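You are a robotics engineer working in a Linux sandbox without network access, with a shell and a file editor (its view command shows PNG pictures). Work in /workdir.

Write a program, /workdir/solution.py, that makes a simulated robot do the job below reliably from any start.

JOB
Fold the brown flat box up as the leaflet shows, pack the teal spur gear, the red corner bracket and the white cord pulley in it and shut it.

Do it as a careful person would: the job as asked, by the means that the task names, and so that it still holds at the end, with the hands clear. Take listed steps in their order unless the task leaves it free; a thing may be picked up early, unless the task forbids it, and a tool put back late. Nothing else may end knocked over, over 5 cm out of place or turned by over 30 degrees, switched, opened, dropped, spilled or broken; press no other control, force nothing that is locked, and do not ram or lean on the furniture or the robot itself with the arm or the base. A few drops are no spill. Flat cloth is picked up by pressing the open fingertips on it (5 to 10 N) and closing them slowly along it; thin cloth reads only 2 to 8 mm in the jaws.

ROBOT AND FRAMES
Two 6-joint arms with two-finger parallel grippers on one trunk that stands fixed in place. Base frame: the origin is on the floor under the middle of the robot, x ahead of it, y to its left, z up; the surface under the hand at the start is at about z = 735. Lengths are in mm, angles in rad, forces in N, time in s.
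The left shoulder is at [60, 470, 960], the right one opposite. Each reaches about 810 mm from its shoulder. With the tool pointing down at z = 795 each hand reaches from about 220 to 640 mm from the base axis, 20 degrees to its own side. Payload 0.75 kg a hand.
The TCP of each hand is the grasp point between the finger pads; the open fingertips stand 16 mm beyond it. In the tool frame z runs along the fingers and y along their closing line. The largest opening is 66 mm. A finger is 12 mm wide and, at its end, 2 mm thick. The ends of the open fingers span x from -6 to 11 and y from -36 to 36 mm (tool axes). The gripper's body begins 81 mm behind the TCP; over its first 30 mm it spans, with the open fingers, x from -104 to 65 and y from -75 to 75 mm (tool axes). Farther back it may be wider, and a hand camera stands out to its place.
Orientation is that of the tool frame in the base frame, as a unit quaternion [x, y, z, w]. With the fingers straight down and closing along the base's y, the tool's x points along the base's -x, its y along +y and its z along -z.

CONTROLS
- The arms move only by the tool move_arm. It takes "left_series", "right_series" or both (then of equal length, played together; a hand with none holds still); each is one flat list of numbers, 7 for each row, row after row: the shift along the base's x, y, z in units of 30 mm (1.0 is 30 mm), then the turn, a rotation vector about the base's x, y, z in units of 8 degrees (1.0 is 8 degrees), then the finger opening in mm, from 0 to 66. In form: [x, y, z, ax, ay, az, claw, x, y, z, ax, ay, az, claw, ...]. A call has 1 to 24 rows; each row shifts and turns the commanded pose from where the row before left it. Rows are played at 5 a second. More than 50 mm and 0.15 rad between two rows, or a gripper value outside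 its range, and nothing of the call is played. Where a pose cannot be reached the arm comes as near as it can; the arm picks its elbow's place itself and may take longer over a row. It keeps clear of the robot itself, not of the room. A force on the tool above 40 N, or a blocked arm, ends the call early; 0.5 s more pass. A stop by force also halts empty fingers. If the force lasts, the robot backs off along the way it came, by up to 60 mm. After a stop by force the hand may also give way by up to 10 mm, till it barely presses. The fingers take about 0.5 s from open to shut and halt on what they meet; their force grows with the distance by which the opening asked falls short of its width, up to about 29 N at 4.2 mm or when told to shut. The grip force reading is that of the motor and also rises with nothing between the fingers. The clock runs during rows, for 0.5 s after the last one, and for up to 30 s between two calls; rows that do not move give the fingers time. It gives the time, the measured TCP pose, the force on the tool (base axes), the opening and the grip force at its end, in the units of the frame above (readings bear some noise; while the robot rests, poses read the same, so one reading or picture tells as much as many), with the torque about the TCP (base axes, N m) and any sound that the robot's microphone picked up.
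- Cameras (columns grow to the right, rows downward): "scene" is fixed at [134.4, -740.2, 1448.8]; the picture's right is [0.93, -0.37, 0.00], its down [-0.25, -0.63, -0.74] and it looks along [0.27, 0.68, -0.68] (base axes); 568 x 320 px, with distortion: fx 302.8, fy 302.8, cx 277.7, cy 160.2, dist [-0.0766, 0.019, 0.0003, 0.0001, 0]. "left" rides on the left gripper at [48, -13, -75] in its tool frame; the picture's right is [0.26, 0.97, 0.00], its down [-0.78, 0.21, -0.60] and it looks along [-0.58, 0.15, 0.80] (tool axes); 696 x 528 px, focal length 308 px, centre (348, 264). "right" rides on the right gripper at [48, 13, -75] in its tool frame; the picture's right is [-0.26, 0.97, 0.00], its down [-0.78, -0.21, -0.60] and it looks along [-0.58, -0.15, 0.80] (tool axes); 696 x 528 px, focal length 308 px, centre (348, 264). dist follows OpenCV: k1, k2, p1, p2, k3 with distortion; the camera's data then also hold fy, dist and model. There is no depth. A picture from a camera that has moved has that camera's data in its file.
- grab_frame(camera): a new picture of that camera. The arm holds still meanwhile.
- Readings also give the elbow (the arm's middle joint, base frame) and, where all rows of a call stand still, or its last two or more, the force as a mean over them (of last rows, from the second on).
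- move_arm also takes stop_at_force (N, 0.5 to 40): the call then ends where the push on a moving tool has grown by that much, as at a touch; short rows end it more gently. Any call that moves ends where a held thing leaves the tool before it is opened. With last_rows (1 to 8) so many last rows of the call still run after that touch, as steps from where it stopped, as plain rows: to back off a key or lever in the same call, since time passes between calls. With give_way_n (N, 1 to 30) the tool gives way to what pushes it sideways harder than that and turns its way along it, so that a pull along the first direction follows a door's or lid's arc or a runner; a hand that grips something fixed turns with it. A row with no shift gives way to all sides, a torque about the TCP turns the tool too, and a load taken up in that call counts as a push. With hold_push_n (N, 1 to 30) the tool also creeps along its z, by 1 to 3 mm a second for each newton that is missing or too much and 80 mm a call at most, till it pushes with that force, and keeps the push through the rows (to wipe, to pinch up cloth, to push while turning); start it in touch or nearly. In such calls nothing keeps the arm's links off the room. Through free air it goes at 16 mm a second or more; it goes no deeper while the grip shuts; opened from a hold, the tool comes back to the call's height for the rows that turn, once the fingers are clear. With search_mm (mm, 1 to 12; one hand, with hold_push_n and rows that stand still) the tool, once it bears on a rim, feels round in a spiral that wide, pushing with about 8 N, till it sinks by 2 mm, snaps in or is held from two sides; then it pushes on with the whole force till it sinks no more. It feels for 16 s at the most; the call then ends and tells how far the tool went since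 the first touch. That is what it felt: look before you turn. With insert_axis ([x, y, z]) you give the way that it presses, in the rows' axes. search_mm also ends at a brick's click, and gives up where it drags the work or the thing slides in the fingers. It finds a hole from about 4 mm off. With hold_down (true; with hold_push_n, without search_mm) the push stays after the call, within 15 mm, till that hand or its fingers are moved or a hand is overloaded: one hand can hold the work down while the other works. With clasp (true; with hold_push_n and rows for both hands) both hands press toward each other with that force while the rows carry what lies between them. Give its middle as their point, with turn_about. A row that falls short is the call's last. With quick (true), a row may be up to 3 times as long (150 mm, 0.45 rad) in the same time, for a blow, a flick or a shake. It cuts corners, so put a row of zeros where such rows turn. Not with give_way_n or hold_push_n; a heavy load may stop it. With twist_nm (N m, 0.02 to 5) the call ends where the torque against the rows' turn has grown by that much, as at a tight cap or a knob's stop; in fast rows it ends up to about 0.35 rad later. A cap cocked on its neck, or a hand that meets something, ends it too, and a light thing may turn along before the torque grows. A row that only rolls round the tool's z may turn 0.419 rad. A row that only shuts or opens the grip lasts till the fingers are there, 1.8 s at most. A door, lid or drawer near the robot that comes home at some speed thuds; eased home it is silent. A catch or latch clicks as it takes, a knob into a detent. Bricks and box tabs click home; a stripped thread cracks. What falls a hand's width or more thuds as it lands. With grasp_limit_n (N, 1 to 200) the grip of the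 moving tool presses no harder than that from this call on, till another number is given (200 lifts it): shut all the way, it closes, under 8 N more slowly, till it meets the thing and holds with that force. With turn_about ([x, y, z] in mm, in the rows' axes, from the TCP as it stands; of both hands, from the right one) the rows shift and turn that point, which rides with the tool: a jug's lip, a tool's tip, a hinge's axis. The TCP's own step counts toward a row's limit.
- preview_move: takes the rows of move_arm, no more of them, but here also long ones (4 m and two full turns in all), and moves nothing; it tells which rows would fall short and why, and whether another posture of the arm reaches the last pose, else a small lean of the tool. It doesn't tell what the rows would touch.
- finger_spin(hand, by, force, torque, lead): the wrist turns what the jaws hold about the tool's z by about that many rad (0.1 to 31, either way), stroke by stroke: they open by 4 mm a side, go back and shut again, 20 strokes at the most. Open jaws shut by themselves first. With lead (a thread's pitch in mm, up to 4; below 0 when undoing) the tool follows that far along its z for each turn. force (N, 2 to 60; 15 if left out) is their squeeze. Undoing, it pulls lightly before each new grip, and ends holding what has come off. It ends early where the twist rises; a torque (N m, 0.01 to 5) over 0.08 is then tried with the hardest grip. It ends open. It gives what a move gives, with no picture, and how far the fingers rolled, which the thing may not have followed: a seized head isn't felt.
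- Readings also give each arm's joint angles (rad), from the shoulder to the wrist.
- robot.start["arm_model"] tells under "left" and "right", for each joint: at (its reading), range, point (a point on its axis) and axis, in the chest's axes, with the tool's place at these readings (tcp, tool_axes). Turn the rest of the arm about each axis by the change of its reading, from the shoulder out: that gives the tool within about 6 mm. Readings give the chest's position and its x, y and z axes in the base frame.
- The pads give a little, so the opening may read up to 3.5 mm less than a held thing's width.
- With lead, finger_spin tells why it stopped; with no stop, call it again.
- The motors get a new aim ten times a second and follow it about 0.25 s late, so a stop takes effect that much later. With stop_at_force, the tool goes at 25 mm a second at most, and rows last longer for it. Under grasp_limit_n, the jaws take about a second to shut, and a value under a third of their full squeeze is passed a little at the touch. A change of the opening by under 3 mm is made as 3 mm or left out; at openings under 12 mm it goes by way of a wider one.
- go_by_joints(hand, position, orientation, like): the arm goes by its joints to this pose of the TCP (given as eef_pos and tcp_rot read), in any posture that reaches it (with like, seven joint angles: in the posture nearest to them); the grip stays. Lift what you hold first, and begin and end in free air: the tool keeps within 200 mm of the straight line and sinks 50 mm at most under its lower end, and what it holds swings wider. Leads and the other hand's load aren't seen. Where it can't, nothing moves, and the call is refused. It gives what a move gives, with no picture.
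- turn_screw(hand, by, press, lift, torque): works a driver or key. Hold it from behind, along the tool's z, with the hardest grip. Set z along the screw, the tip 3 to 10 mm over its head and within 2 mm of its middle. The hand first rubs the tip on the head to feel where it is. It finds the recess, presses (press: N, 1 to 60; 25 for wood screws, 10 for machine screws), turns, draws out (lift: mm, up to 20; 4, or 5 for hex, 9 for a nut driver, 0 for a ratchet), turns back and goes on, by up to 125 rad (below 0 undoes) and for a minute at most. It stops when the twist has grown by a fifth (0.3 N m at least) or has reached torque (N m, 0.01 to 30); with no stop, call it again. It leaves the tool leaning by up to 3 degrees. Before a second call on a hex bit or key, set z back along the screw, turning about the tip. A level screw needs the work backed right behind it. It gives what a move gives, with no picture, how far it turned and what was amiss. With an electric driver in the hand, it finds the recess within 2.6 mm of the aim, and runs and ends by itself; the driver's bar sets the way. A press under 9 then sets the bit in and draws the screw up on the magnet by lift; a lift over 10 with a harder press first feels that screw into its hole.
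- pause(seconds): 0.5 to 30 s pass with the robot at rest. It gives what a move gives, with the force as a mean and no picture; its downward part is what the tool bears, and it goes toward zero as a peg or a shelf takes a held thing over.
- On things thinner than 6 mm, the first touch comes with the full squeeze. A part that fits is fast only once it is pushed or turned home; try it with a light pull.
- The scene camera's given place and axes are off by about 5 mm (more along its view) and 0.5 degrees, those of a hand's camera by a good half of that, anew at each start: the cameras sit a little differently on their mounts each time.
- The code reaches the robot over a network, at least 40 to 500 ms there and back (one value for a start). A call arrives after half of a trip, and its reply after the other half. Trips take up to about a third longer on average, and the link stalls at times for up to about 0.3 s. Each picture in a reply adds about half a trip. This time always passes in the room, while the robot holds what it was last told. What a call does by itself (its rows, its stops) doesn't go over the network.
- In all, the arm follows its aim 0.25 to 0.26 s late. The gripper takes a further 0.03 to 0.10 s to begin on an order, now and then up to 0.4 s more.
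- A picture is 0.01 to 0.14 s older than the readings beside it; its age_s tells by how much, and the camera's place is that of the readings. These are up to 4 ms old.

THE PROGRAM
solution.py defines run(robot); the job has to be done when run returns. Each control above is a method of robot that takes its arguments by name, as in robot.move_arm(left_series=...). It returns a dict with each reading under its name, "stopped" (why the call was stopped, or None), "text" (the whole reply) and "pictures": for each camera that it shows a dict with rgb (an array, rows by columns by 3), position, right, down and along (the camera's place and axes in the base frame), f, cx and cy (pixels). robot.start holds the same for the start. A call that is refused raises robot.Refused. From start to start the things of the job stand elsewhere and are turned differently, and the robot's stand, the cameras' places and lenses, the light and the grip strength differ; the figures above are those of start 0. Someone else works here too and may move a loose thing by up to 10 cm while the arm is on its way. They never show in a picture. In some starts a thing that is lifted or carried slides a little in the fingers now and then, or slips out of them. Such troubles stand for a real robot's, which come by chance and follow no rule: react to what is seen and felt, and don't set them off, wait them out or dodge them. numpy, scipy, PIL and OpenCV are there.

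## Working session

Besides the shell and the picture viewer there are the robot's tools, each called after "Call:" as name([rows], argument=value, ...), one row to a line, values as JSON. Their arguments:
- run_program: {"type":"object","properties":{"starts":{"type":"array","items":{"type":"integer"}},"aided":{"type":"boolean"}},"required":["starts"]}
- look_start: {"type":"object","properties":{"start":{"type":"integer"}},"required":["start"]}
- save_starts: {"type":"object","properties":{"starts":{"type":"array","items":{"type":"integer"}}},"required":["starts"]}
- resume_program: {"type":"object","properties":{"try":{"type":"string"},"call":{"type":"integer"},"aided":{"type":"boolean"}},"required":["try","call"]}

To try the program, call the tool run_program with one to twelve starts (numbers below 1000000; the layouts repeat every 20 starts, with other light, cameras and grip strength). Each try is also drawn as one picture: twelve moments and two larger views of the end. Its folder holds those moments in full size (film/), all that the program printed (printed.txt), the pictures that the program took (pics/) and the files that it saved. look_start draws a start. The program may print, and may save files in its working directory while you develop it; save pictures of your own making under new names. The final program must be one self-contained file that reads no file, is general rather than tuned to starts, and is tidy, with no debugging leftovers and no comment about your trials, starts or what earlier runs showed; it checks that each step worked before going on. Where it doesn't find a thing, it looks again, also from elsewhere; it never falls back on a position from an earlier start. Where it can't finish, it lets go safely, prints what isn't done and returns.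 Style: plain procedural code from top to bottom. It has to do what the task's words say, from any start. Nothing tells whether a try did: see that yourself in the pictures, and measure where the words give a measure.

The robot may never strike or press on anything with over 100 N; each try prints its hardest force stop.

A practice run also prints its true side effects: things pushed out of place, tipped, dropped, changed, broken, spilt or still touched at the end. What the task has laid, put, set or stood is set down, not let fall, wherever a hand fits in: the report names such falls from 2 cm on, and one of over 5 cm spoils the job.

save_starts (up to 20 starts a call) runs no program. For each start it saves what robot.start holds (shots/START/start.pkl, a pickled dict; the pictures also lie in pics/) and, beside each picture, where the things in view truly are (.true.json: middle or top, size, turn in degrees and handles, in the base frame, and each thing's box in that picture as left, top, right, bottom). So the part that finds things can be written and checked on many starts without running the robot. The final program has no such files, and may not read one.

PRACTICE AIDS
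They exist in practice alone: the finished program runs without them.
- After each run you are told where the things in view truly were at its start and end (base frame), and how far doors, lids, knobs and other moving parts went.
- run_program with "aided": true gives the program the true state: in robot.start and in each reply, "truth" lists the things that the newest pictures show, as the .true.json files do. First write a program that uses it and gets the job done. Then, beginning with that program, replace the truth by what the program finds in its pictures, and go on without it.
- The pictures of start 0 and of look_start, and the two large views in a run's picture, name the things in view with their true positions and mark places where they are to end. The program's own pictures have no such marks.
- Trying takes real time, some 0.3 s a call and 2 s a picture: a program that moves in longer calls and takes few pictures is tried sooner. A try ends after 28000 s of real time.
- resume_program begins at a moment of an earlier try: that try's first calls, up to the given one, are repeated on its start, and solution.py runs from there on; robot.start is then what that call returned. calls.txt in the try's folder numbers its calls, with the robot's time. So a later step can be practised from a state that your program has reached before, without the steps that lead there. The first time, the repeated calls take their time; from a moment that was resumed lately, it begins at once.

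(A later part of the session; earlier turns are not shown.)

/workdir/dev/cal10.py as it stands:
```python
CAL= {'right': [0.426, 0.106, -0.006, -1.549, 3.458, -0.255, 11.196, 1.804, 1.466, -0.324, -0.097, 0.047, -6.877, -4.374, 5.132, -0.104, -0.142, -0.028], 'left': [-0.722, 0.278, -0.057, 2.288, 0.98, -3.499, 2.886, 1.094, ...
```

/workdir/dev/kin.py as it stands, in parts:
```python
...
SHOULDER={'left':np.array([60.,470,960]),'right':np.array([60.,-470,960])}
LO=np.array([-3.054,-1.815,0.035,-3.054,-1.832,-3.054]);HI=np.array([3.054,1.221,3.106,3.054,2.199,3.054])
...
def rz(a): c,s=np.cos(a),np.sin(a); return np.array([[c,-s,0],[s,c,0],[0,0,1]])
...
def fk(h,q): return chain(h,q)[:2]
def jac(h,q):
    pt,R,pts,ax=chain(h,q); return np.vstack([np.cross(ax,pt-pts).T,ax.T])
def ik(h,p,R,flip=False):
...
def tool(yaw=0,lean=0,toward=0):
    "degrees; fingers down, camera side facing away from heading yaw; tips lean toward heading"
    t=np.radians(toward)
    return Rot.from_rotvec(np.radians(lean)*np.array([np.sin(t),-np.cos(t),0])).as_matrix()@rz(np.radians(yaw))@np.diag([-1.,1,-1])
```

```bash
cd /workdir; cat > dev/base2.py <<'E'
import pickle,time
class St: pass
S=St()
HANDS=('left','right')
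PLAY=np.array([3.2,13.5,10,2.5,2.2,4.5])/1000
KP=np.array([100,115,135,30,35,22.])*1000
TIP=np.array([3.4,0,15.3])
def rv(v): return Rot.from_rotvec(v).as_matrix()
def lg(R): return Rot.from_matrix(R).as_rotvec()
def say(*a):
    with open('dbg.txt','a') as f: print(*[np.round(x,1).tolist() if isinstance(x,np.ndarray) else (round(x,2) if isinstance(x,float) else x) for x in a],file=f)
def meas(h): return np.array(S.r[h+'_eef_pos']),Rot.from_quat(S.r[h+'_tcp_rot']).as_matrix()
def true(h):
    "pose of the tip point"
    c=S.cal[h];p,R=fk(h,ik(h,*meas(h))+np.radians(c[:6]));Rb=rv(np.radians(c[9:12]))
    return SHOULDER[h]+Rb@(p-SHOULDER[h])+c[6:9]+Rb@R@S.tip[h],Rb@R
def motor(h,p,R):
    c=S.cal[h];Rb=rv(np.radians(c[9:12]));p=p-R@S.tip[h]
    q=ik(h,SHOULDER[h]+Rb.T@(p-c[6:9]-SHOULDER[h]),Rb.T@R)
    if q is None: raise RuntimeError(f'unreachable {h} {p}')
    q=q-np.radians(c[:6])
    if (q<LO).any() or (q>HI).any() or q[2]<0.4: say('LIMIT',h,q)
    return q
def init(robot,cal):
    S.robot=robot;S.r=robot.start;S.log=[]
    S.cmd={h:(meas(h)[0]+[0,0,6],tool(0)) for h in HANDS};S.grip={h:66. for h in HANDS}
    S.cal={h:np.array(cal[h]) for h in HANDS};S.tip={'left':TIP,'right':TIP+[0,-0.45,1.7]}
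    S.bias={h:np.zeros(6) for h in HANDS};S.aim={h:true(h) for h in HANDS};S.s={h:np.zeros(6) for h in HANDS};S.q={h:motor(h,*S.aim[h]) for h in HANDS}
def rec(kind,**k):
    S.log.append(dict(kind=kind,cmd=dict(S.cmd),aim=dict(S.aim),true={h:true(h) for h in HANDS},r={a:b for a,b in S.r.items() if a not in('pictures','arm_model')},**k))
def between(a,b,n):
    w=lg(b[1]@a[1].T);return [(a[0]+(b[0]-a[0])*t,rv(w*t)@a[1]) for t in np.arange(1,n+1)/n]
def play(paths,hold=0,push={},**opts):
    rows={}
    for h,path in paths.items():
        rows[h]=[]
        for t in path+[path[-1]]*hold:
            if len(t)>2 and t[2] is not None: S.grip[h]=t[2]
            q=motor(h,t[0],t[1]);S.s[h]=np.clip(S.s[h]+(q-S.q[h])/0.002,-1,1);S.q[h]=q
            F=t[3] if len(t)>3 else push.get(h,np.zeros(3))
            qc=q+PLAY*S.s[h]+jac(h,q)[:3].T@F/KP
            p,R=fk(h,qc);p=p+S.bias[h][:3];R=rv(S.bias[h][3:])@R
            rows[h].append(list((p-S.cmd[h][0])/30)+list(lg(R@S.cmd[h][1].T)/np.radians(8))+[S.grip[h]]);S.cmd[h]=(p,R)
        S.aim[h]=tuple(path[-1][:2]);n=len(rows[h])
    for i in range(0,n,24):
        S.r=S.robot.move_arm(**{h+'_series':[float(x) for r in rows[h][i:i+24] for x in r] for h in rows},**opts)
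        extra=[l for l in S.r['text'].split('\n') if not l.startswith(('left_','right_','chest','time_s','right joints','left joints'))]
        if extra or S.r['stopped']: say('  !',S.r['stopped'],extra)
        if S.r['stopped']:
            for h in rows:
                p,R=meas(h);S.cmd[h]=(p+S.bias[h][:3],rv(S.bias[h][3:])@R);S.aim[h]=true(h)
            break
    rec('go')
    return S.r['stopped']
def go(step=22,ang=0.09,hold=0,opts={},push={},**T):
    n=1
    for h,t in T.items():
        n=max(n,int(np.ceil(np.linalg.norm(t[0]-S.aim[h][0])/step)),int(np.ceil(np.linalg.norm(lg(t[1]@S.aim[h][1].T))/ang)))
    return play({h:[x+tuple(t[2:]) for x in between(S.aim[h],(np.array(t[0],float),t[1]),n)] for h,t in T.items()},hold,push,**opts)
def err(h):
    p,R=true(h);return np.r_[S.aim[h][0]-p,lg(S.aim[h][1]@R.T)]
def trim(*hs):
    for h in hs:
        e=err(h);S.bias[h]+=np.r_[e[:3]-np.cross(e[3:],S.aim[h][1]@S.tip[h]),e[3:]]
def shot(c):
    r=S.robot.grab_frame(camera=c); rec('shot',cam=c,pic=r['pictures'][c],truth=r.get('truth'));S.r['truth']=r.get('truth'); return r['pictures'][c]
def dump(): pickle.dump(S.log,open('log.pkl','wb'))
def state():
    T={t['name']:t for t in S.r['truth']};b=T.get('brown flat box',{})
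    ab=lambda n:''.join(w[0] for w in n.split()[3:]).upper() if 'flap' not in n else 'FLAP'
    return f"box {b.get('centre')} {b.get('yaw')} t{b.get('tilt')} "+' '.join(f"{ab(n)}={t['now']:.0f}" for n,t in sorted(T.items()) if 'now' in t and abs(t['now'])>0.5)
def W(x,y,z): return S.box[0]+S.box[1]@[x,y,z]
def Winv(p): return S.box[1].T@(p-S.box[0])
def TB(yaw,lean=0,toward=0): return S.box[1]@tool(yaw,lean,toward)
def rep(tag,h): say(tag,h[0],Winv(true(h)[0]),'e',S.box[1].T@err(h)[:3],'F',S.box[1].T@S.r[h+'_wrist_force'],state())
def frame(z,x):
    z=np.array(z,float);z/=np.linalg.norm(z);x=np.array(x,float);x-=z*(x@z);x/=np.linalg.norm(x);return np.array([x,np.cross(z,x),z]).T
E
cat > dev/e3.py <<'E'
def run(robot):
  init(robot,CAL);S.box=(np.array([340,-31,735.]),rz(np.radians(12)))
  try:
    Rr=TB(90,35,80);Rl=S.box[1]@frame([-0.35,-0.7,-1],[-1,0,0])
    go(left=(W(120,120,120),Rl,0),right=(W(0,-115,100),Rr,0));trim(*HANDS)
    go(step=8,left=(W(153,40,15),Rl),right=(W(0,-115,15),Rr));rep('above','left');rep('above','right');trim(*HANDS)
    for z in (10,6,3,0,-3,-6,-9):
        go(step=3,left=(W(153,40,max(z,-2)),Rl),right=(W(0,-115,z),Rr));rep(z,'left');rep(z,'right')
    shot('scene')
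    for x in (149,145,141,137):
        go(step=2,left=(W(x,40,-2),Rl));rep(x,'left')
    shot('left')
    for x,z in ((135,2),(134,6),(132,11),(129,16),(124,21),(116,25),(106,28),(96,30),(120,30),(140,30),(96,30),(86,32),(120,32),(76,34),(120,34),(66,34),(120,34)):
        go(step=3,left=(W(x,40,z),Rl));rep((x,z),'left')
        if z==11: shot('left');shot('right')
    shot('right')
    for t in (2,5,20):
        S.r=robot.pause(seconds=t);say(state())
  finally: dump()
E
cat dev/kin.py dev/base2.py dev/cal10.py dev/e3.py > solution.py
```

```text
(no output)
```

Call:
run_program(starts=[10], aided=true)

```text
start 10: the program ran to its end; ended at 89 s after 38 calls; force stops 0; side effects: order box back is still touched; picture: runs/006_start10/film.png
truly, at the start (base frame, mm): brown flat box middle [340.0, -31.0, 736.0], turned -168.0 degrees; teal spur gear middle [476.0, 249.0, 743.0], turned -40.0 degrees; brown flat box inside top [340.0, -33.0, 738.0], turned -168.0 degrees; red corner bracket middle [373.0, 292.0, 743.0], turned 169.0 degrees; white cord pulley middle [249.0, 208.0, 743.0], turned -43.0 degrees; brown flat box back wall middle [363.0, -142.0, 736.0], turned to -0.0 degrees (shut 90.0, open 0.0); brown flat box right side middle [224.0, -56.0, 736.0], turned to 0.0 degrees (shut 90.0, open 0.0); brown flat box left side middle [455.0, -7.0, 736.0], turned to 0.0 degrees (shut 90.0, open 0.0); brown flat box right back ear middle [248.0, -166.0, 736.0], turned to 0.0 degrees (shut 90.0, open 0.0); brown flat box left back ear middle [479.0, -117.0, 736.0], turned to 0.0 degrees (shut 90.0, open 0.0); brown flat box front wall middle [316.0, 79.0, 736.0], turned to -0.0 degrees (shut 90.0, open 0.0); brown flat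 box lid middle [386.0, -248.0, 736.0], turned to 0.0 degrees (shut 90.0, open 0.0); brown flat box wall top middle [310.0, 109.0, 736.0], turned to -0.0 degrees (shut 90.0, open 0.0); brown flat box right front ear middle [201.0, 54.0, 736.0], turned to -0.0 degrees (shut 90.0, open 0.0); brown flat box left front ear middle [432.0, 103.0, 736.0], turned to -0.0 degrees (shut 90.0, open 0.0); brown flat box right lid wing middle [281.0, -274.0, 736.0], turned to 0.0 degrees (shut 90.0, open 0.0)
truly, at the end (base frame, mm): brown flat box middle [341.0, -23.0, 736.0], turned -166.0 degrees; brown flat box inside top [341.0, -24.0, 738.0], turned -166.0 degrees; red corner bracket middle [373.0, 292.0, 743.0], turned 169.0 degrees; brown flat box back wall middle [368.0, -133.0, 736.0], turned to -0.0 degrees (shut 90.0, open 0.0); brown flat box left side middle [455.0, 6.0, 736.0], turned to 0.0 degrees (shut 90.0, open 0.0); brown flat box left front ear middle [428.0, 115.0, 737.0], turned to 0.0 degrees (shut 90.0, open 0.0); brown flat box lid middle [394.0, -237.0, 737.0], turned to 0.1 degrees (shut 90.0, open 0.0); brown flat box right back ear middle [253.0, -160.0, 737.0], turned to 0.0 degrees (shut 90.0, open 0.0); brown flat box left back ear middle [482.0, -103.0, 737.0], turned to 0.0 degrees (shut 90.0, open 0.0); brown flat box right lid wing middle [291.0, -267.0, 737.0], turned to 0.0 degrees (shut 90.0, open 0.0); brown flat box left lid wing middle [499.0, -215.0, 737.0], turned to 0.0 degrees (shut 90.0, open 0.0); brown flat box front wall middle [313.0, 87.0, 737.0], turned to -0.0 degrees (shut 90.0, open 0.0); brown flat box right side middle [226.0, -51.0, 737.0], turned to 0.0 degrees (shut 90.0, open 0.0); brown flat box wall top middle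 [306.0, 116.0, 736.0], turned to 0.0 degrees (shut 90.0, open 0.0); brown flat box inner wall middle [299.0, 145.0, 736.0], turned to 0.0 degrees (shut 90.0, open 0.0); brown flat box lid flap middle [419.0, -338.0, 737.0], turned to -0.0 degrees (shut 90.0, open 0.0)
truly, parts that move: brown flat box back wall turns from 90 (shut) to 0 (open) degrees: -0 at the start, -0 to -0 on the way, -0 at the end; brown flat box right side turns from 90 (shut) to 0 (open) degrees: 0 at the start, 0 to 0 on the way, 0 at the end; brown flat box left side turns from 90 (shut) to 0 (open) degrees: 0 at the start, 0 to 0 on the way, 0 at the end; brown flat box right back ear turns from 90 (shut) to 0 (open) degrees: 0 at the start, 0 to 0 on the way, 0 at the end; brown flat box left back ear turns from 90 (shut) to 0 (open) degrees: 0 at the start, 0 to 0 on the way, 0 at the end; brown flat box front wall turns from 90 (shut) to 0 (open) degrees: -0 at the start, -0 to -0 on the way, -0 at the end; brown flat box lid turns from 90 (shut) to 0 (open) degrees: 0 at the start, 0 to 0.1 on the way, 0.1 at the end; brown flat box wall top turns from 90 (shut) to 0 (open) degrees: -0 at the start, -0 to -0 on the way, 0 at the end
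```

```bash
cd /workdir; cat $(ls -d runs/* | tail -1)/dbg.txt
```

```text
above l [153.3, 41.8, 11.7] e [-0.3, -1.8, 3.3] F [-9.9, 10.9, 3.7] box [340.0, -31.0, 736.0] -168.0 t0 
above r [2.2, -115.1, 15.6] e [-2.2, 0.1, -0.6] F [-5.6, -2.1, 4.5] box [340.0, -31.0, 736.0] -168.0 t0 
10 l [153.0, 39.0, 10.7] e [0.0, 1.0, -0.7] F [-10.6, 11.2, 3.3] box [340.0, -31.0, 736.0] -168.0 t0 
10 r [1.1, -115.4, 10.2] e [-1.1, 0.4, -0.2] F [-5.6, -2.1, 3.0] box [340.0, -31.0, 736.0] -168.0 t0 
6 l [152.8, 39.4, 6.5] e [0.2, 0.6, -0.5] F [-8.1, 10.3, 4.7] box [340.0, -31.0, 736.0] -168.0 t0 
6 r [0.9, -114.9, 7.4] e [-0.9, -0.1, -1.4] F [-5.0, -2.8, 6.4] box [340.0, -31.0, 736.0] -168.0 t0 
3 l [152.6, 39.5, 3.9] e [0.4, 0.5, -0.9] F [-7.1, 8.4, 4.7] box [340.0, -30.0, 736.0] -168.0 t0 
3 r [1.9, -113.8, 6.9] e [-1.9, -1.2, -3.9] F [-6.2, -4.4, 11.1] box [340.0, -30.0, 736.0] -168.0 t0 
0 l [152.5, 39.4, 2.0] e [0.5, 0.6, -2.0] F [-9.8, 9.0, 5.9] box [341.0, -29.0, 736.0] -168.0 t0 
0 r [3.0, -112.4, 6.8] e [-3.0, -2.6, -6.8] F [-8.1, -4.3, 14.4] box [341.0, -29.0, 736.0] -168.0 t0 
-3 l [153.3, 38.2, 1.8] e [-0.3, 1.8, -3.8] F [-8.3, 9.3, 5.7] box [342.0, -28.0, 736.0] -168.0 t0 
-3 r [4.0, -111.6, 6.6] e [-4.0, -3.4, -9.6] F [-8.8, -5.8, 18.8] box [342.0, -28.0, 736.0] -168.0 t0 
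-6 l [153.6, 38.0, 1.8] e [-0.6, 2.0, -3.8] F [-7.5, 9.6, 7.2] box [342.0, -26.0, 736.0] -168.0 t0 
-6 r [5.4, -110.4, 6.4] e [-5.4, -4.6, -12.4] F [-10.6, -6.0, 23.0] box [342.0, -26.0, 736.0] -168.0 t0 
-9 l [153.7, 37.8, 1.8] e [-0.7, 2.2, -3.8] F [-7.9, 9.4, 5.7] box [342.0, -25.0, 736.0] -167.0 t0 
-9 r [6.4, -109.2, 6.6] e [-6.4, -5.8, -15.6] F [-10.6, -6.7, 25.3] box [342.0, -25.0, 736.0] -167.0 t0 
149 l [153.5, 40.5, 1.8] e [-4.5, -0.5, -3.8] F [13.0, -10.8, -3.5] box [342.0, -25.0, 736.0] -167.0 t0 
145 l [153.5, 41.4, 1.9] e [-8.5, -1.4, -3.9] F [12.6, -10.1, -4.1] box [342.0, -25.0, 736.0] -167.0 t0 
141 l [152.4, 43.1, 1.8] e [-11.4, -3.1, -3.8] F [13.6, -10.8, -4.5] box [341.0, -24.0, 736.0] -167.0 t0 
137 l [151.2, 44.9, 1.9] e [-14.2, -4.9, -3.9] F [12.4, -8.6, -5.5] box [340.0, -24.0, 736.0] -166.0 t0 
(135, 2) l [145.7, 43.8, 3.3] e [-10.7, -3.8, -1.3] F [11.6, -8.9, -4.5] box [340.0, -24.0, 736.0] -166.0 t0 
(134, 6) l [135.0, 40.4, 5.2] e [-1.0, -0.4, 0.8] F [9.6, -10.7, -6.5] box [340.0, -24.0, 736.0] -166.0 t0 
(132, 11) l [130.6, 39.7, 9.1] e [1.4, 0.3, 1.9] F [9.6, -10.8, -5.8] box [340.0, -24.0, 736.0] -166.0 t0 
(129, 16) l [128.5, 39.5, 13.1] e [0.5, 0.5, 2.9] F [10.0, -10.5, -6.0] box [340.0, -24.0, 736.0] -166.0 t0 
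(124, 21) l [123.8, 39.5, 20.4] e [0.2, 0.5, 0.6] F [9.3, -10.3, -5.2] box [340.0, -24.0, 736.0] -166.0 t0 
(116, 25) l [115.6, 39.1, 24.1] e [0.4, 0.9, 0.9] F [9.3, -10.3, -6.5] box [340.0, -24.0, 736.0] -166.0 t0 
(106, 28) l [106.0, 39.5, 28.0] e [0.0, 0.5, -0.0] F [8.8, -9.7, -5.6] box [340.0, -24.0, 736.0] -166.0 t0 
(96, 30) l [96.2, 39.2, 30.1] e [-0.2, 0.8, -0.1] F [8.6, -10.3, -5.5] box [340.0, -24.0, 736.0] -166.0 t0 
(120, 30) l [118.4, 38.7, 31.6] e [1.6, 1.3, -1.6] F [-8.2, 9.7, 2.7] box [340.0, -24.0, 736.0] -166.0 t0 
(140, 30) l [137.7, 39.0, 31.3] e [2.3, 1.0, -1.3] F [-10.1, 10.7, 4.0] box [340.0, -23.0, 736.0] -166.0 t0 
(96, 30) l [95.9, 38.5, 31.2] e [0.1, 1.5, -1.2] F [8.8, -10.0, -5.6] box [340.0, -23.0, 736.0] -166.0 t0 
(86, 32) l [85.8, 39.9, 32.6] e [0.2, 0.1, -0.6] F [9.0, -10.2, -5.5] box [340.0, -23.0, 736.0] -166.0 t0 
(120, 32) l [117.9, 38.5, 33.7] e [2.1, 1.5, -1.7] F [-9.5, 10.1, 2.7] box [340.0, -23.0, 736.0] -166.0 t0 
(76, 34) l [75.3, 38.6, 34.3] e [0.7, 1.4, -0.3] F [9.0, -10.1, -5.7] box [340.0, -23.0, 736.0] -166.0 t0 
(120, 34) l [118.9, 38.3, 35.9] e [1.1, 1.7, -1.9] F [-9.0, 10.2, 3.2] box [340.0, -23.0, 736.0] -166.0 t0 
(66, 34) l [65.4, 38.4, 35.8] e [0.6, 1.6, -1.8] F [7.6, -10.1, -5.5] box [340.0, -23.0, 736.0] -166.0 t0 
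(120, 34) l [118.6, 36.4, 35.6] e [1.4, 3.6, -1.6] F [-9.8, 10.4, 2.8] box [340.0, -23.0, 736.0] -166.0 t0 
box [340.0, -23.0, 736.0] -166.0 t0 
box [340.0, -23.0, 736.0] -166.0 t0 
box [341.0, -23.0, 736.0] -166.0 t0 
```

```bash
cd /workdir; cat > tmp/f13.py <<'E'
import sys; sys.path.insert(0,'/workdir/dev')
from calib_off import *
np.set_printoptions(precision=1,suppress=True,linewidth=190)
L=pickle.load(open('runs/006_start10/log.pkl','rb'))
for h,rng in (('right',range(2,10)),('left',range(3,17))):
    e0=None
    for i in rng:
        l=L[i];r=l['r'];q=ik(h,np.array(r[h+'_eef_pos']),Rot.from_quat(r[h+'_tcp_rot']).as_matrix());qc=ik(h,*l['cmd'][h])
        Wr=np.r_[r[h+'_wrist_force'],np.array(r[h+'_ft_torque'])*1000]
        if e0 is None: e0=qc-q;W0=Wr;print(h,q,'Jz',jac(h,q)[2],'Jx',jac(h,q)[0])
        print('q',(q-ik(h,np.array(L[2]['r'][h+'_eef_pos']),Rot.from_quat(L[2]['r'][h+'_tcp_rot']).as_matrix()))*1000,'e',(qc-q-e0)*1000,'dW',Wr-W0,'tau',jac(h,q).T@(Wr-W0)/1000)
E
python3 tmp/f13.py
```

```text
right [ 0.6  0.6  2.1  1.3  0.5 -2.3] Jz [   0.  -429.3 -220.9   44.2   55.8    0. ] Jx [-312.6 -166.5 -352.1   50.2 -166.1   -0. ]
q [0. 0. 0. 0. 0. 0.] e [0. 0. 0. 0. 0. 0.] dW [0. 0. 0. 0. 0. 0.] tau [0. 0. 0. 0. 0. 0.]
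q [ -0.7   9.7   0.3  24.7   0.9 -23.7] e [ 0.9  2.1 -1.9 -7.5 -3.3  3.9] dW [  0.7  -0.6   3.4  60.  260.   90. ] tau [-0.3 -1.3 -0.7  0.2  0.3  0.1]
q [ -1.3  14.4  -1.4  43.3   3.2 -45.6] e [  1.6   6.3  -1.6 -13.2  -7.4  11. ] dW [ -0.1  -2.4   8.1 -60.  160.   50. ] tau [-0.7 -3.  -1.   0.2  0.4  0. ]
q [  0.4  16.9  -4.   53.8   2.1 -52.9] e [ -0.   12.8  -0.4 -11.   -7.8   3.6] dW [ -2.   -2.7  11.4 -50.  200.   40. ] tau [-0.2 -4.1 -1.   0.2  0.9  0.1]
q [ -0.9  20.4  -3.8  77.    4.3 -78.6] e [  1.4  18.3  -2.2 -21.4 -11.5  14.6] dW [ -2.4  -4.3  15.8 -20.  230.   60. ] tau [-0.5 -5.7 -1.4  0.3  1.1  0.1]
q [ -0.1  24.1  -7.9  85.1   4.5 -87.1] e [  0.7  23.6   0.3 -16.8 -13.1   8.5] dW [ -4.1  -4.9  20.  -60.  240.   10. ] tau [-0.2 -7.2 -1.6  0.4  1.5  0.1]
q [  -0.4   26.7   -8.2  106.2    6.7 -109.5] e [  1.1  30.1  -1.1 -25.1 -16.5  16.3] dW [ -4.   -5.6  22.3 -60.  250.  -10. ] tau [-0.5 -8.1 -2.   0.5  1.6  0.2]
q [  -0.4   26.7   -8.2  106.2    6.7 -109.5] e [  1.1  30.1  -1.1 -25.1 -16.5  16.3] dW [ -4.   -5.6  22.3 -60.  250.  -10. ] tau [-0.5 -8.1 -2.   0.5  1.6  0.2]
left [0.6 1.  1.1 0.7 0.9 0.3] Jz [  -0.  -587.8 -299.4   95.6    8.5    0. ] Jx [-424.  -173.8 -257.7  -21.3 -195.9   -0. ]
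q [-0.2  8.4 -2.2  1.3 -2.8 -1.7] e [0. 0. 0. 0. 0. 0.] dW [0. 0. 0. 0. 0. 0.] tau [0. 0. 0. 0. 0. 0.]
q [ 0.1 13.  -1.9  3.8 -7.2 -3.7] e [-0.3  1.6 -1.9 -0.1  1.1 -2. ] dW [ 1.4 -1.7  0.  30.  20.  90. ] tau [ 0.  -0.4 -0.6  0.2 -0.4  0.1]
q [ 0.4 17.1 -3.1  5.2 -9.4 -5.9] e [-0.5  3.9 -2.4  0.8  0.1 -3.9] dW [ -1.4  -1.6   1.2 -10.   60.   90. ] tau [ 1.2 -0.6 -0.2  0.4  0.2  0.1]
q [  1.   18.7  -4.8   8.6 -15.   -7.1] e [-1.1  6.5 -2.  -1.1  3.7 -5.3] dW [  0.  -1.   1. -30.  60.  80.] tau [ 0.3 -0.7 -0.4  0.3 -0.   0.1]
q [  0.2  19.5  -5.4  11.8 -15.1  -9.7] e [-0.4  5.7 -1.4 -4.3  3.8 -2.6] dW [  0.8  -0.6   2.5 -50.   90.  120. ] tau [-0.2 -1.6 -1.   0.4 -0.2  0.1]
q [  0.5  19.5  -5.5  11.1 -16.3 -11.5] e [-0.6  5.7 -1.2 -3.6  5.  -0.9] dW [  0.4  -0.9   1.  -80.   70.  130. ] tau [ 0.1 -0.8 -0.6  0.4 -0.1  0.1]
q [  0.5  19.5  -5.5  11.1 -16.3 -11.5] e [-0.6  5.7 -1.2 -3.6  5.  -0.9] dW [  0.4  -0.9   1.  -80.   70.  130. ] tau [ 0.1 -0.8 -0.6  0.4 -0.1  0.1]
q [ -0.7   7.3  18.2  12.8 -29.7 -13.5] e [  5.9 -18.6  14.9   0.5   7.9  -4.2] dW [ 25.1 -16.3  -8.2 -60.   90.  100. ] tau [-3.8 -1.6 -7.   1.  -5.6  0.1]
q [ -1.1   1.9  29.   15.  -37.1 -12.9] e [ 11.5 -23.2  25.2   4.5   4.4 -10.8] dW [ 24.5 -15.7  -8.8 -20.   50.  140. ] tau [-3.9 -1.1 -6.6  0.9 -5.5  0.1]
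q [ -1.3  -9.2  53.2  24.1 -51.8 -23.3] e [ 17.1 -21.9  21.6   1.7   8.3  -6.4] dW [ 25.6 -16.1  -9.2   0.   80.  100. ] tau [-4.1 -1.1 -6.9  0.9 -5.6  0.1]
q [ -1.  -18.1  70.8  26.1 -60.2 -27.5] e [ 22.2 -22.4  24.    6.2   6.2  -8. ] dW [ 24.  -14.2 -10.2 -30.   10.  130. ] tau [-4.2 -0.1 -6.   0.6 -5.3  0.1]
q [ -1.  -18.1  70.8  26.1 -60.2 -27.5] e [ 22.2 -22.4  24.    6.2   6.2  -8. ] dW [ 24.  -14.2 -10.2 -30.   10.  130. ] tau [-4.2 -0.1 -6.   0.6 -5.3  0.1]
q [  6.2 -25.8  82.2  29.4 -59.1 -31.8] e [ 17.7 -27.8  24.6   2.4   4.1   5.1] dW [  23.3  -14.7   -9.2  -40.  -290.    80. ] tau [-3.8 -0.8 -6.5  0.6 -5.4 -0.1]
q [ 22.7 -34.7  94.1  30.6 -54.6 -30.2] e [  2.6 -29.8  19.7  -3.2   3.1  11.3] dW [  21.7  -16.9  -11.2 -100.  -220.     0. ] tau [-2.4  0.4 -5.9  0.7 -5.2 -0.1]
```

```bash
cd /workdir
sed -i 's/^KP=.*/KP=np.array([43,265,227,10,37,10.])*1000/' dev/base2.py
cat > dev/e3.py <<'E'
def run(robot):
  init(robot,CAL);S.box=(np.array([340,-31,735.]),rz(np.radians(12)))
  try:
    Rr=TB(60,15,60);Rl=S.box[1]@frame([-0.35,-0.7,-1],[-1,0,0]);B=S.box[1]
    go(left=(W(120,120,120),Rl,0),right=(W(0,-115,100),Rr,0));trim(*HANDS)
    go(step=8,left=(W(175,40,15),Rl),right=(W(0,-115,15),Rr));rep('above','left');rep('above','right');trim(*HANDS)
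    go(step=3,right=(W(0,-115,4.3),Rr));rep('touch','right')
    for f in (3,6,10): go(right=(W(0,-115,4.3),Rr,0,np.array([0,0,-f])));rep(f,'right')
    for x,z in ((168,8),(162,3),(158,3),(154,3),(150,3)):
        go(step=3,left=(W(x,40,z),Rl));rep((x,z),'left');trim('left')
    shot('scene')
    for x in (147,144,142):
        go(step=2,left=(W(x,40,3),Rl));rep(x,'left')
    for f in (1,2,3):
        go(left=(W(142,40,3),Rl,0,B@[-f,0,0]));rep(f,'left')
    shot('left')
    for x,z,f in ((142,6,3),(141,10,3),(139,15,3),(136,20,2),(128,23,1),(116,25,0),(106,28,0),(96,30,0),(120,30,0),(140,30,0),(96,30,0),(86,32,0),(120,32,0),(76,34,0),(120,34,0),(66,34,0),(120,34,0)):
        go(step=3,left=(W(x,40,z),Rl,0,B@[-f,0,0]));rep((x,z),'left')
        if z==15: shot('left');shot('right')
    shot('right')
    for t in (2,5,20):
        S.r=robot.pause(seconds=t);say(state())
  finally: dump()
E
cat dev/kin.py dev/base2.py dev/cal10.py dev/e3.py > solution.py
```

```text
(no output)
```

Call:
run_program(starts=[10], aided=true)

```text
start 10: the program ran to its end; ended at 92 s after 42 calls; force stops 0; side effects: order box back is still touched; picture: runs/007_start10/film.png
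truly, at the start (base frame, mm): brown flat box middle [340.0, -31.0, 736.0], turned -168.0 degrees; teal spur gear middle [476.0, 249.0, 743.0], turned -40.0 degrees; brown flat box inside top [340.0, -33.0, 738.0], turned -168.0 degrees; red corner bracket middle [373.0, 292.0, 743.0], turned 169.0 degrees; white cord pulley middle [249.0, 208.0, 743.0], turned -43.0 degrees; brown flat box back wall middle [363.0, -142.0, 736.0], turned to -0.0 degrees (shut 90.0, open 0.0); brown flat box right side middle [224.0, -56.0, 736.0], turned to 0.0 degrees (shut 90.0, open 0.0); brown flat box left side middle [455.0, -7.0, 736.0], turned to 0.0 degrees (shut 90.0, open 0.0); brown flat box right back ear middle [248.0, -166.0, 736.0], turned to 0.0 degrees (shut 90.0, open 0.0); brown flat box left back ear middle [479.0, -117.0, 736.0], turned to 0.0 degrees (shut 90.0, open 0.0); brown flat box front wall middle [316.0, 79.0, 736.0], turned to -0.0 degrees (shut 90.0, open 0.0); brown flat box lid middle [386.0, -248.0, 736.0], turned to 0.0 degrees (shut 90.0, open 0.0); brown flat box wall top middle [310.0, 109.0, 736.0], turned to -0.0 degrees (shut 90.0, open 0.0); brown flat box right front ear middle [201.0, 54.0, 736.0], turned to -0.0 degrees (shut 90.0, open 0.0); brown flat box left front ear middle [432.0, 103.0, 736.0], turned to -0.0 degrees (shut 90.0, open 0.0); brown flat box right lid wing middle [281.0, -274.0, 736.0], turned to 0.0 degrees (shut 90.0, open 0.0)
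truly, at the end (base frame, mm): brown flat box middle [340.0, -31.0, 736.0], turned -168.0 degrees; teal spur gear middle [476.0, 249.0, 743.0], turned -40.0 degrees; red corner bracket middle [373.0, 292.0, 743.0], turned 169.0 degrees; white cord pulley middle [249.0, 208.0, 743.0], turned -43.0 degrees; brown flat box back wall middle [364.0, -142.0, 736.0], turned to -0.0 degrees (shut 90.0, open 0.0); brown flat box left side middle [456.0, -6.0, 736.0], turned to 0.0 degrees (shut 90.0, open 0.0); brown flat box left front ear middle [432.0, 104.0, 737.0], turned to -0.0 degrees (shut 90.0, open 0.0); brown flat box lid middle [386.0, -247.0, 737.0], turned to 0.1 degrees (shut 90.0, open 0.0); brown flat box right back ear middle [248.0, -166.0, 736.0], turned to 0.0 degrees (shut 90.0, open 0.0); brown flat box left back ear middle [479.0, -116.0, 737.0], turned to 0.0 degrees (shut 90.0, open 0.0); brown flat box right lid wing middle [282.0, -273.0, 737.0], turned to 0.0 degrees (shut 90.0, open 0.0); brown flat box left lid wing middle [492.0, -228.0, 737.0], turned to 0.0 degrees (shut 90.0, open 0.0); brown flat box front wall middle [316.0, 80.0, 736.0], turned to -0.0 degrees (shut 90.0, open 0.0); brown flat box right side middle [225.0, -56.0, 736.0], turned to 0.0 degrees (shut 90.0, open 0.0); brown flat box wall top middle [310.0, 109.0, 736.0], turned to 0.0 degrees (shut 90.0, open 0.0); brown flat box inner wall middle [304.0, 138.0, 736.0], turned to 0.0 degrees (shut 90.0, open 0.0)
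truly, parts that move: brown flat box back wall turns from 90 (shut) to 0 (open) degrees: -0 at the start, -0 to -0 on the way, -0 at the end; brown flat box right side turns from 90 (shut) to 0 (open) degrees: 0 at the start, 0 to 0 on the way, 0 at the end; brown flat box left side turns from 90 (shut) to 0 (open) degrees: 0 at the start, 0 to 0 on the way, 0 at the end; brown flat box right back ear turns from 90 (shut) to 0 (open) degrees: 0 at the start, 0 to 0 on the way, 0 at the end; brown flat box left back ear turns from 90 (shut) to 0 (open) degrees: 0 at the start, 0 to 0 on the way, 0 at the end; brown flat box front wall turns from 90 (shut) to 0 (open) degrees: -0 at the start, -0 to -0 on the way, -0 at the end; brown flat box lid turns from 90 (shut) to 0 (open) degrees: 0 at the start, 0 to 0.1 on the way, 0.1 at the end; brown flat box wall top turns from 90 (shut) to 0 (open) degrees: -0 at the start, -0 to -0 on the way, 0 at the end
```

```bash
cd /workdir; cat $(ls -d runs/* | tail -1)/dbg.txt | sed 's/\.0,/,/g; s/\.0\]/]/g'
```

```text
above l [174.2, 42.8, 11.7] e [0.8, -2.8, 3.3] F [-11.3, 11.8, 3.8] box [340, -31, 736] -168.0 t0 
above r [-1.9, -115.1, 16.2] e [1.9, 0.1, -1.2] F [0.2, 1.7, 3.4] box [340, -31, 736] -168.0 t0 
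touch r [-1.3, -118.1, 4.4] e [1.3, 3.1, -0.1] F [-5.9, -4.6, 7.7] box [340, -31, 736] -168.0 t0 
3 r [-0.7, -117.6, 4.2] e [0.7, 2.6, 0.1] F [-1.8, -2.1, 9.8] box [340, -31, 736] -168.0 t0 
6 r [-0.8, -117.5, 4.2] e [0.8, 2.5, 0.1] F [-1.7, -2.4, 10.5] box [340, -31, 736] -168.0 t0 
10 r [-0.8, -117.3, 4.1] e [0.8, 2.3, 0.2] F [-1.4, 0.3, 15.1] box [340, -31, 736] -168.0 t0 
(168, 8) l [167.2, 40.6, 5.6] e [0.8, -0.6, 2.4] F [12.6, -12.8, -6] box [340, -31, 736] -168.0 t0 
(162, 3) l [161.5, 39.7, 3] e [0.5, 0.3, -0] F [12.3, -11.9, -6.5] box [340, -31, 736] -168.0 t0 
(158, 3) l [158.5, 40.1, 4.1] e [-0.5, -0.1, -1.1] F [12.1, -11.2, -6.1] box [340, -31, 736] -168.0 t0 
(154, 3) l [153.7, 39.6, 2.7] e [0.3, 0.4, 0.3] F [11.8, -11.2, -6] box [340, -31, 736] -168.0 t0 
(150, 3) l [150, 41, 2.6] e [-0, -1, 0.4] F [11.3, -11.6, -7.5] box [340, -31, 736] -168.0 t0 
147 l [148.1, 39.4, 2.8] e [-1.1, 0.6, 0.2] F [10.6, -10.4, -5.9] box [340, -31, 736] -168.0 t0 
144 l [145.5, 39.3, 3.6] e [-1.5, 0.7, -0.6] F [11.6, -10.8, -6.8] box [340, -31, 736] -168.0 t0 
142 l [143.1, 39.5, 4.1] e [-1.1, 0.5, -1.1] F [11.6, -11.3, -5.8] box [340, -31, 736] -168.0 t0 
1 l [139.5, 38.1, 5] e [2.5, 1.9, -2] F [4.4, -3.7, -2.8] box [340, -31, 736] -168.0 t0 
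2 l [126.9, 31.5, 5.4] e [15.1, 8.5, -2.4] F [5.3, -5, -5.6] box [340, -31, 736] -168.0 t0 
3 l [119.7, 27.9, 6.3] e [22.3, 12.1, -3.3] F [7.6, -8.6, -4.8] box [340, -31, 736] -168.0 t0 
(142, 6) l [118.2, 28.4, 6.3] e [23.8, 11.6, -0.3] F [5.7, -6.5, -5.7] box [340, -31, 736] -168.0 t0 
(141, 10) l [117.1, 29.3, 10.1] e [23.9, 10.7, -0.1] F [9.3, -11.4, -7.2] box [340, -31, 736] -168.0 t0 
(139, 15) l [117.2, 29.2, 15.5] e [21.8, 10.8, -0.5] F [8.2, -9.4, -6.3] box [340, -31, 736] -168.0 t0 
(136, 20) l [118.4, 30.1, 19.4] e [17.6, 9.9, 0.6] F [8, -9.4, -5.9] box [340, -31, 736] -168.0 t0 
(128, 23) l [119.5, 34.5, 24] e [8.5, 5.5, -1] F [9.8, -10.9, -5.3] box [340, -31, 736] -168.0 t0 
(116, 25) l [116.8, 38.6, 25.7] e [-0.8, 1.4, -0.7] F [10.2, -10.7, -6.1] box [340, -31, 736] -168.0 t0 
(106, 28) l [107, 38.3, 29.2] e [-1, 1.7, -1.2] F [9.2, -10.7, -5.4] box [340, -31, 736] -168.0 t0 
(96, 30) l [96.9, 37.8, 32.5] e [-0.9, 2.2, -2.5] F [9.9, -10.6, -5.8] box [340, -31, 736] -168.0 t0 
(120, 30) l [118.8, 37.5, 32.9] e [1.2, 2.5, -2.9] F [-9.4, 10.2, 3.5] box [340, -31, 736] -168.0 t0 
(140, 30) l [138.3, 37.6, 32.9] e [1.7, 2.4, -2.9] F [-9.8, 9.5, 2.2] box [340, -31, 736] -168.0 t0 
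(96, 30) l [96.2, 37.3, 33.5] e [-0.2, 2.7, -3.5] F [8.8, -9.6, -5.7] box [340, -31, 736] -168.0 t0 
(86, 32) l [86, 37.6, 35.3] e [-0, 2.4, -3.3] F [8.4, -10.4, -6.1] box [340, -31, 736] -168.0 t0 
(120, 32) l [118.4, 36.3, 35.4] e [1.6, 3.7, -3.4] F [-9.5, 10.7, 2.8] box [340, -31, 736] -168.0 t0 
(76, 34) l [76.7, 37, 37.8] e [-0.7, 3, -3.8] F [8.4, -10.1, -5.1] box [340, -31, 736] -168.0 t0 
(120, 34) l [119, 35.9, 37.5] e [1, 4.1, -3.5] F [-9.4, 10, 2.8] box [340, -31, 736] -168.0 t0 
(66, 34) l [66.5, 37.6, 37.7] e [-0.5, 2.4, -3.7] F [7, -10.3, -5.4] box [340, -31, 736] -168.0 t0 
(120, 34) l [119.5, 34.8, 37.9] e [0.5, 5.2, -3.9] F [-9.3, 9.8, 3.3] box [340, -31, 736] -168.0 t0 
box [340, -31, 736] -168.0 t0 
box [340, -31, 736] -168.0 t0 
box [340, -31, 736] -168.0 t0 
```

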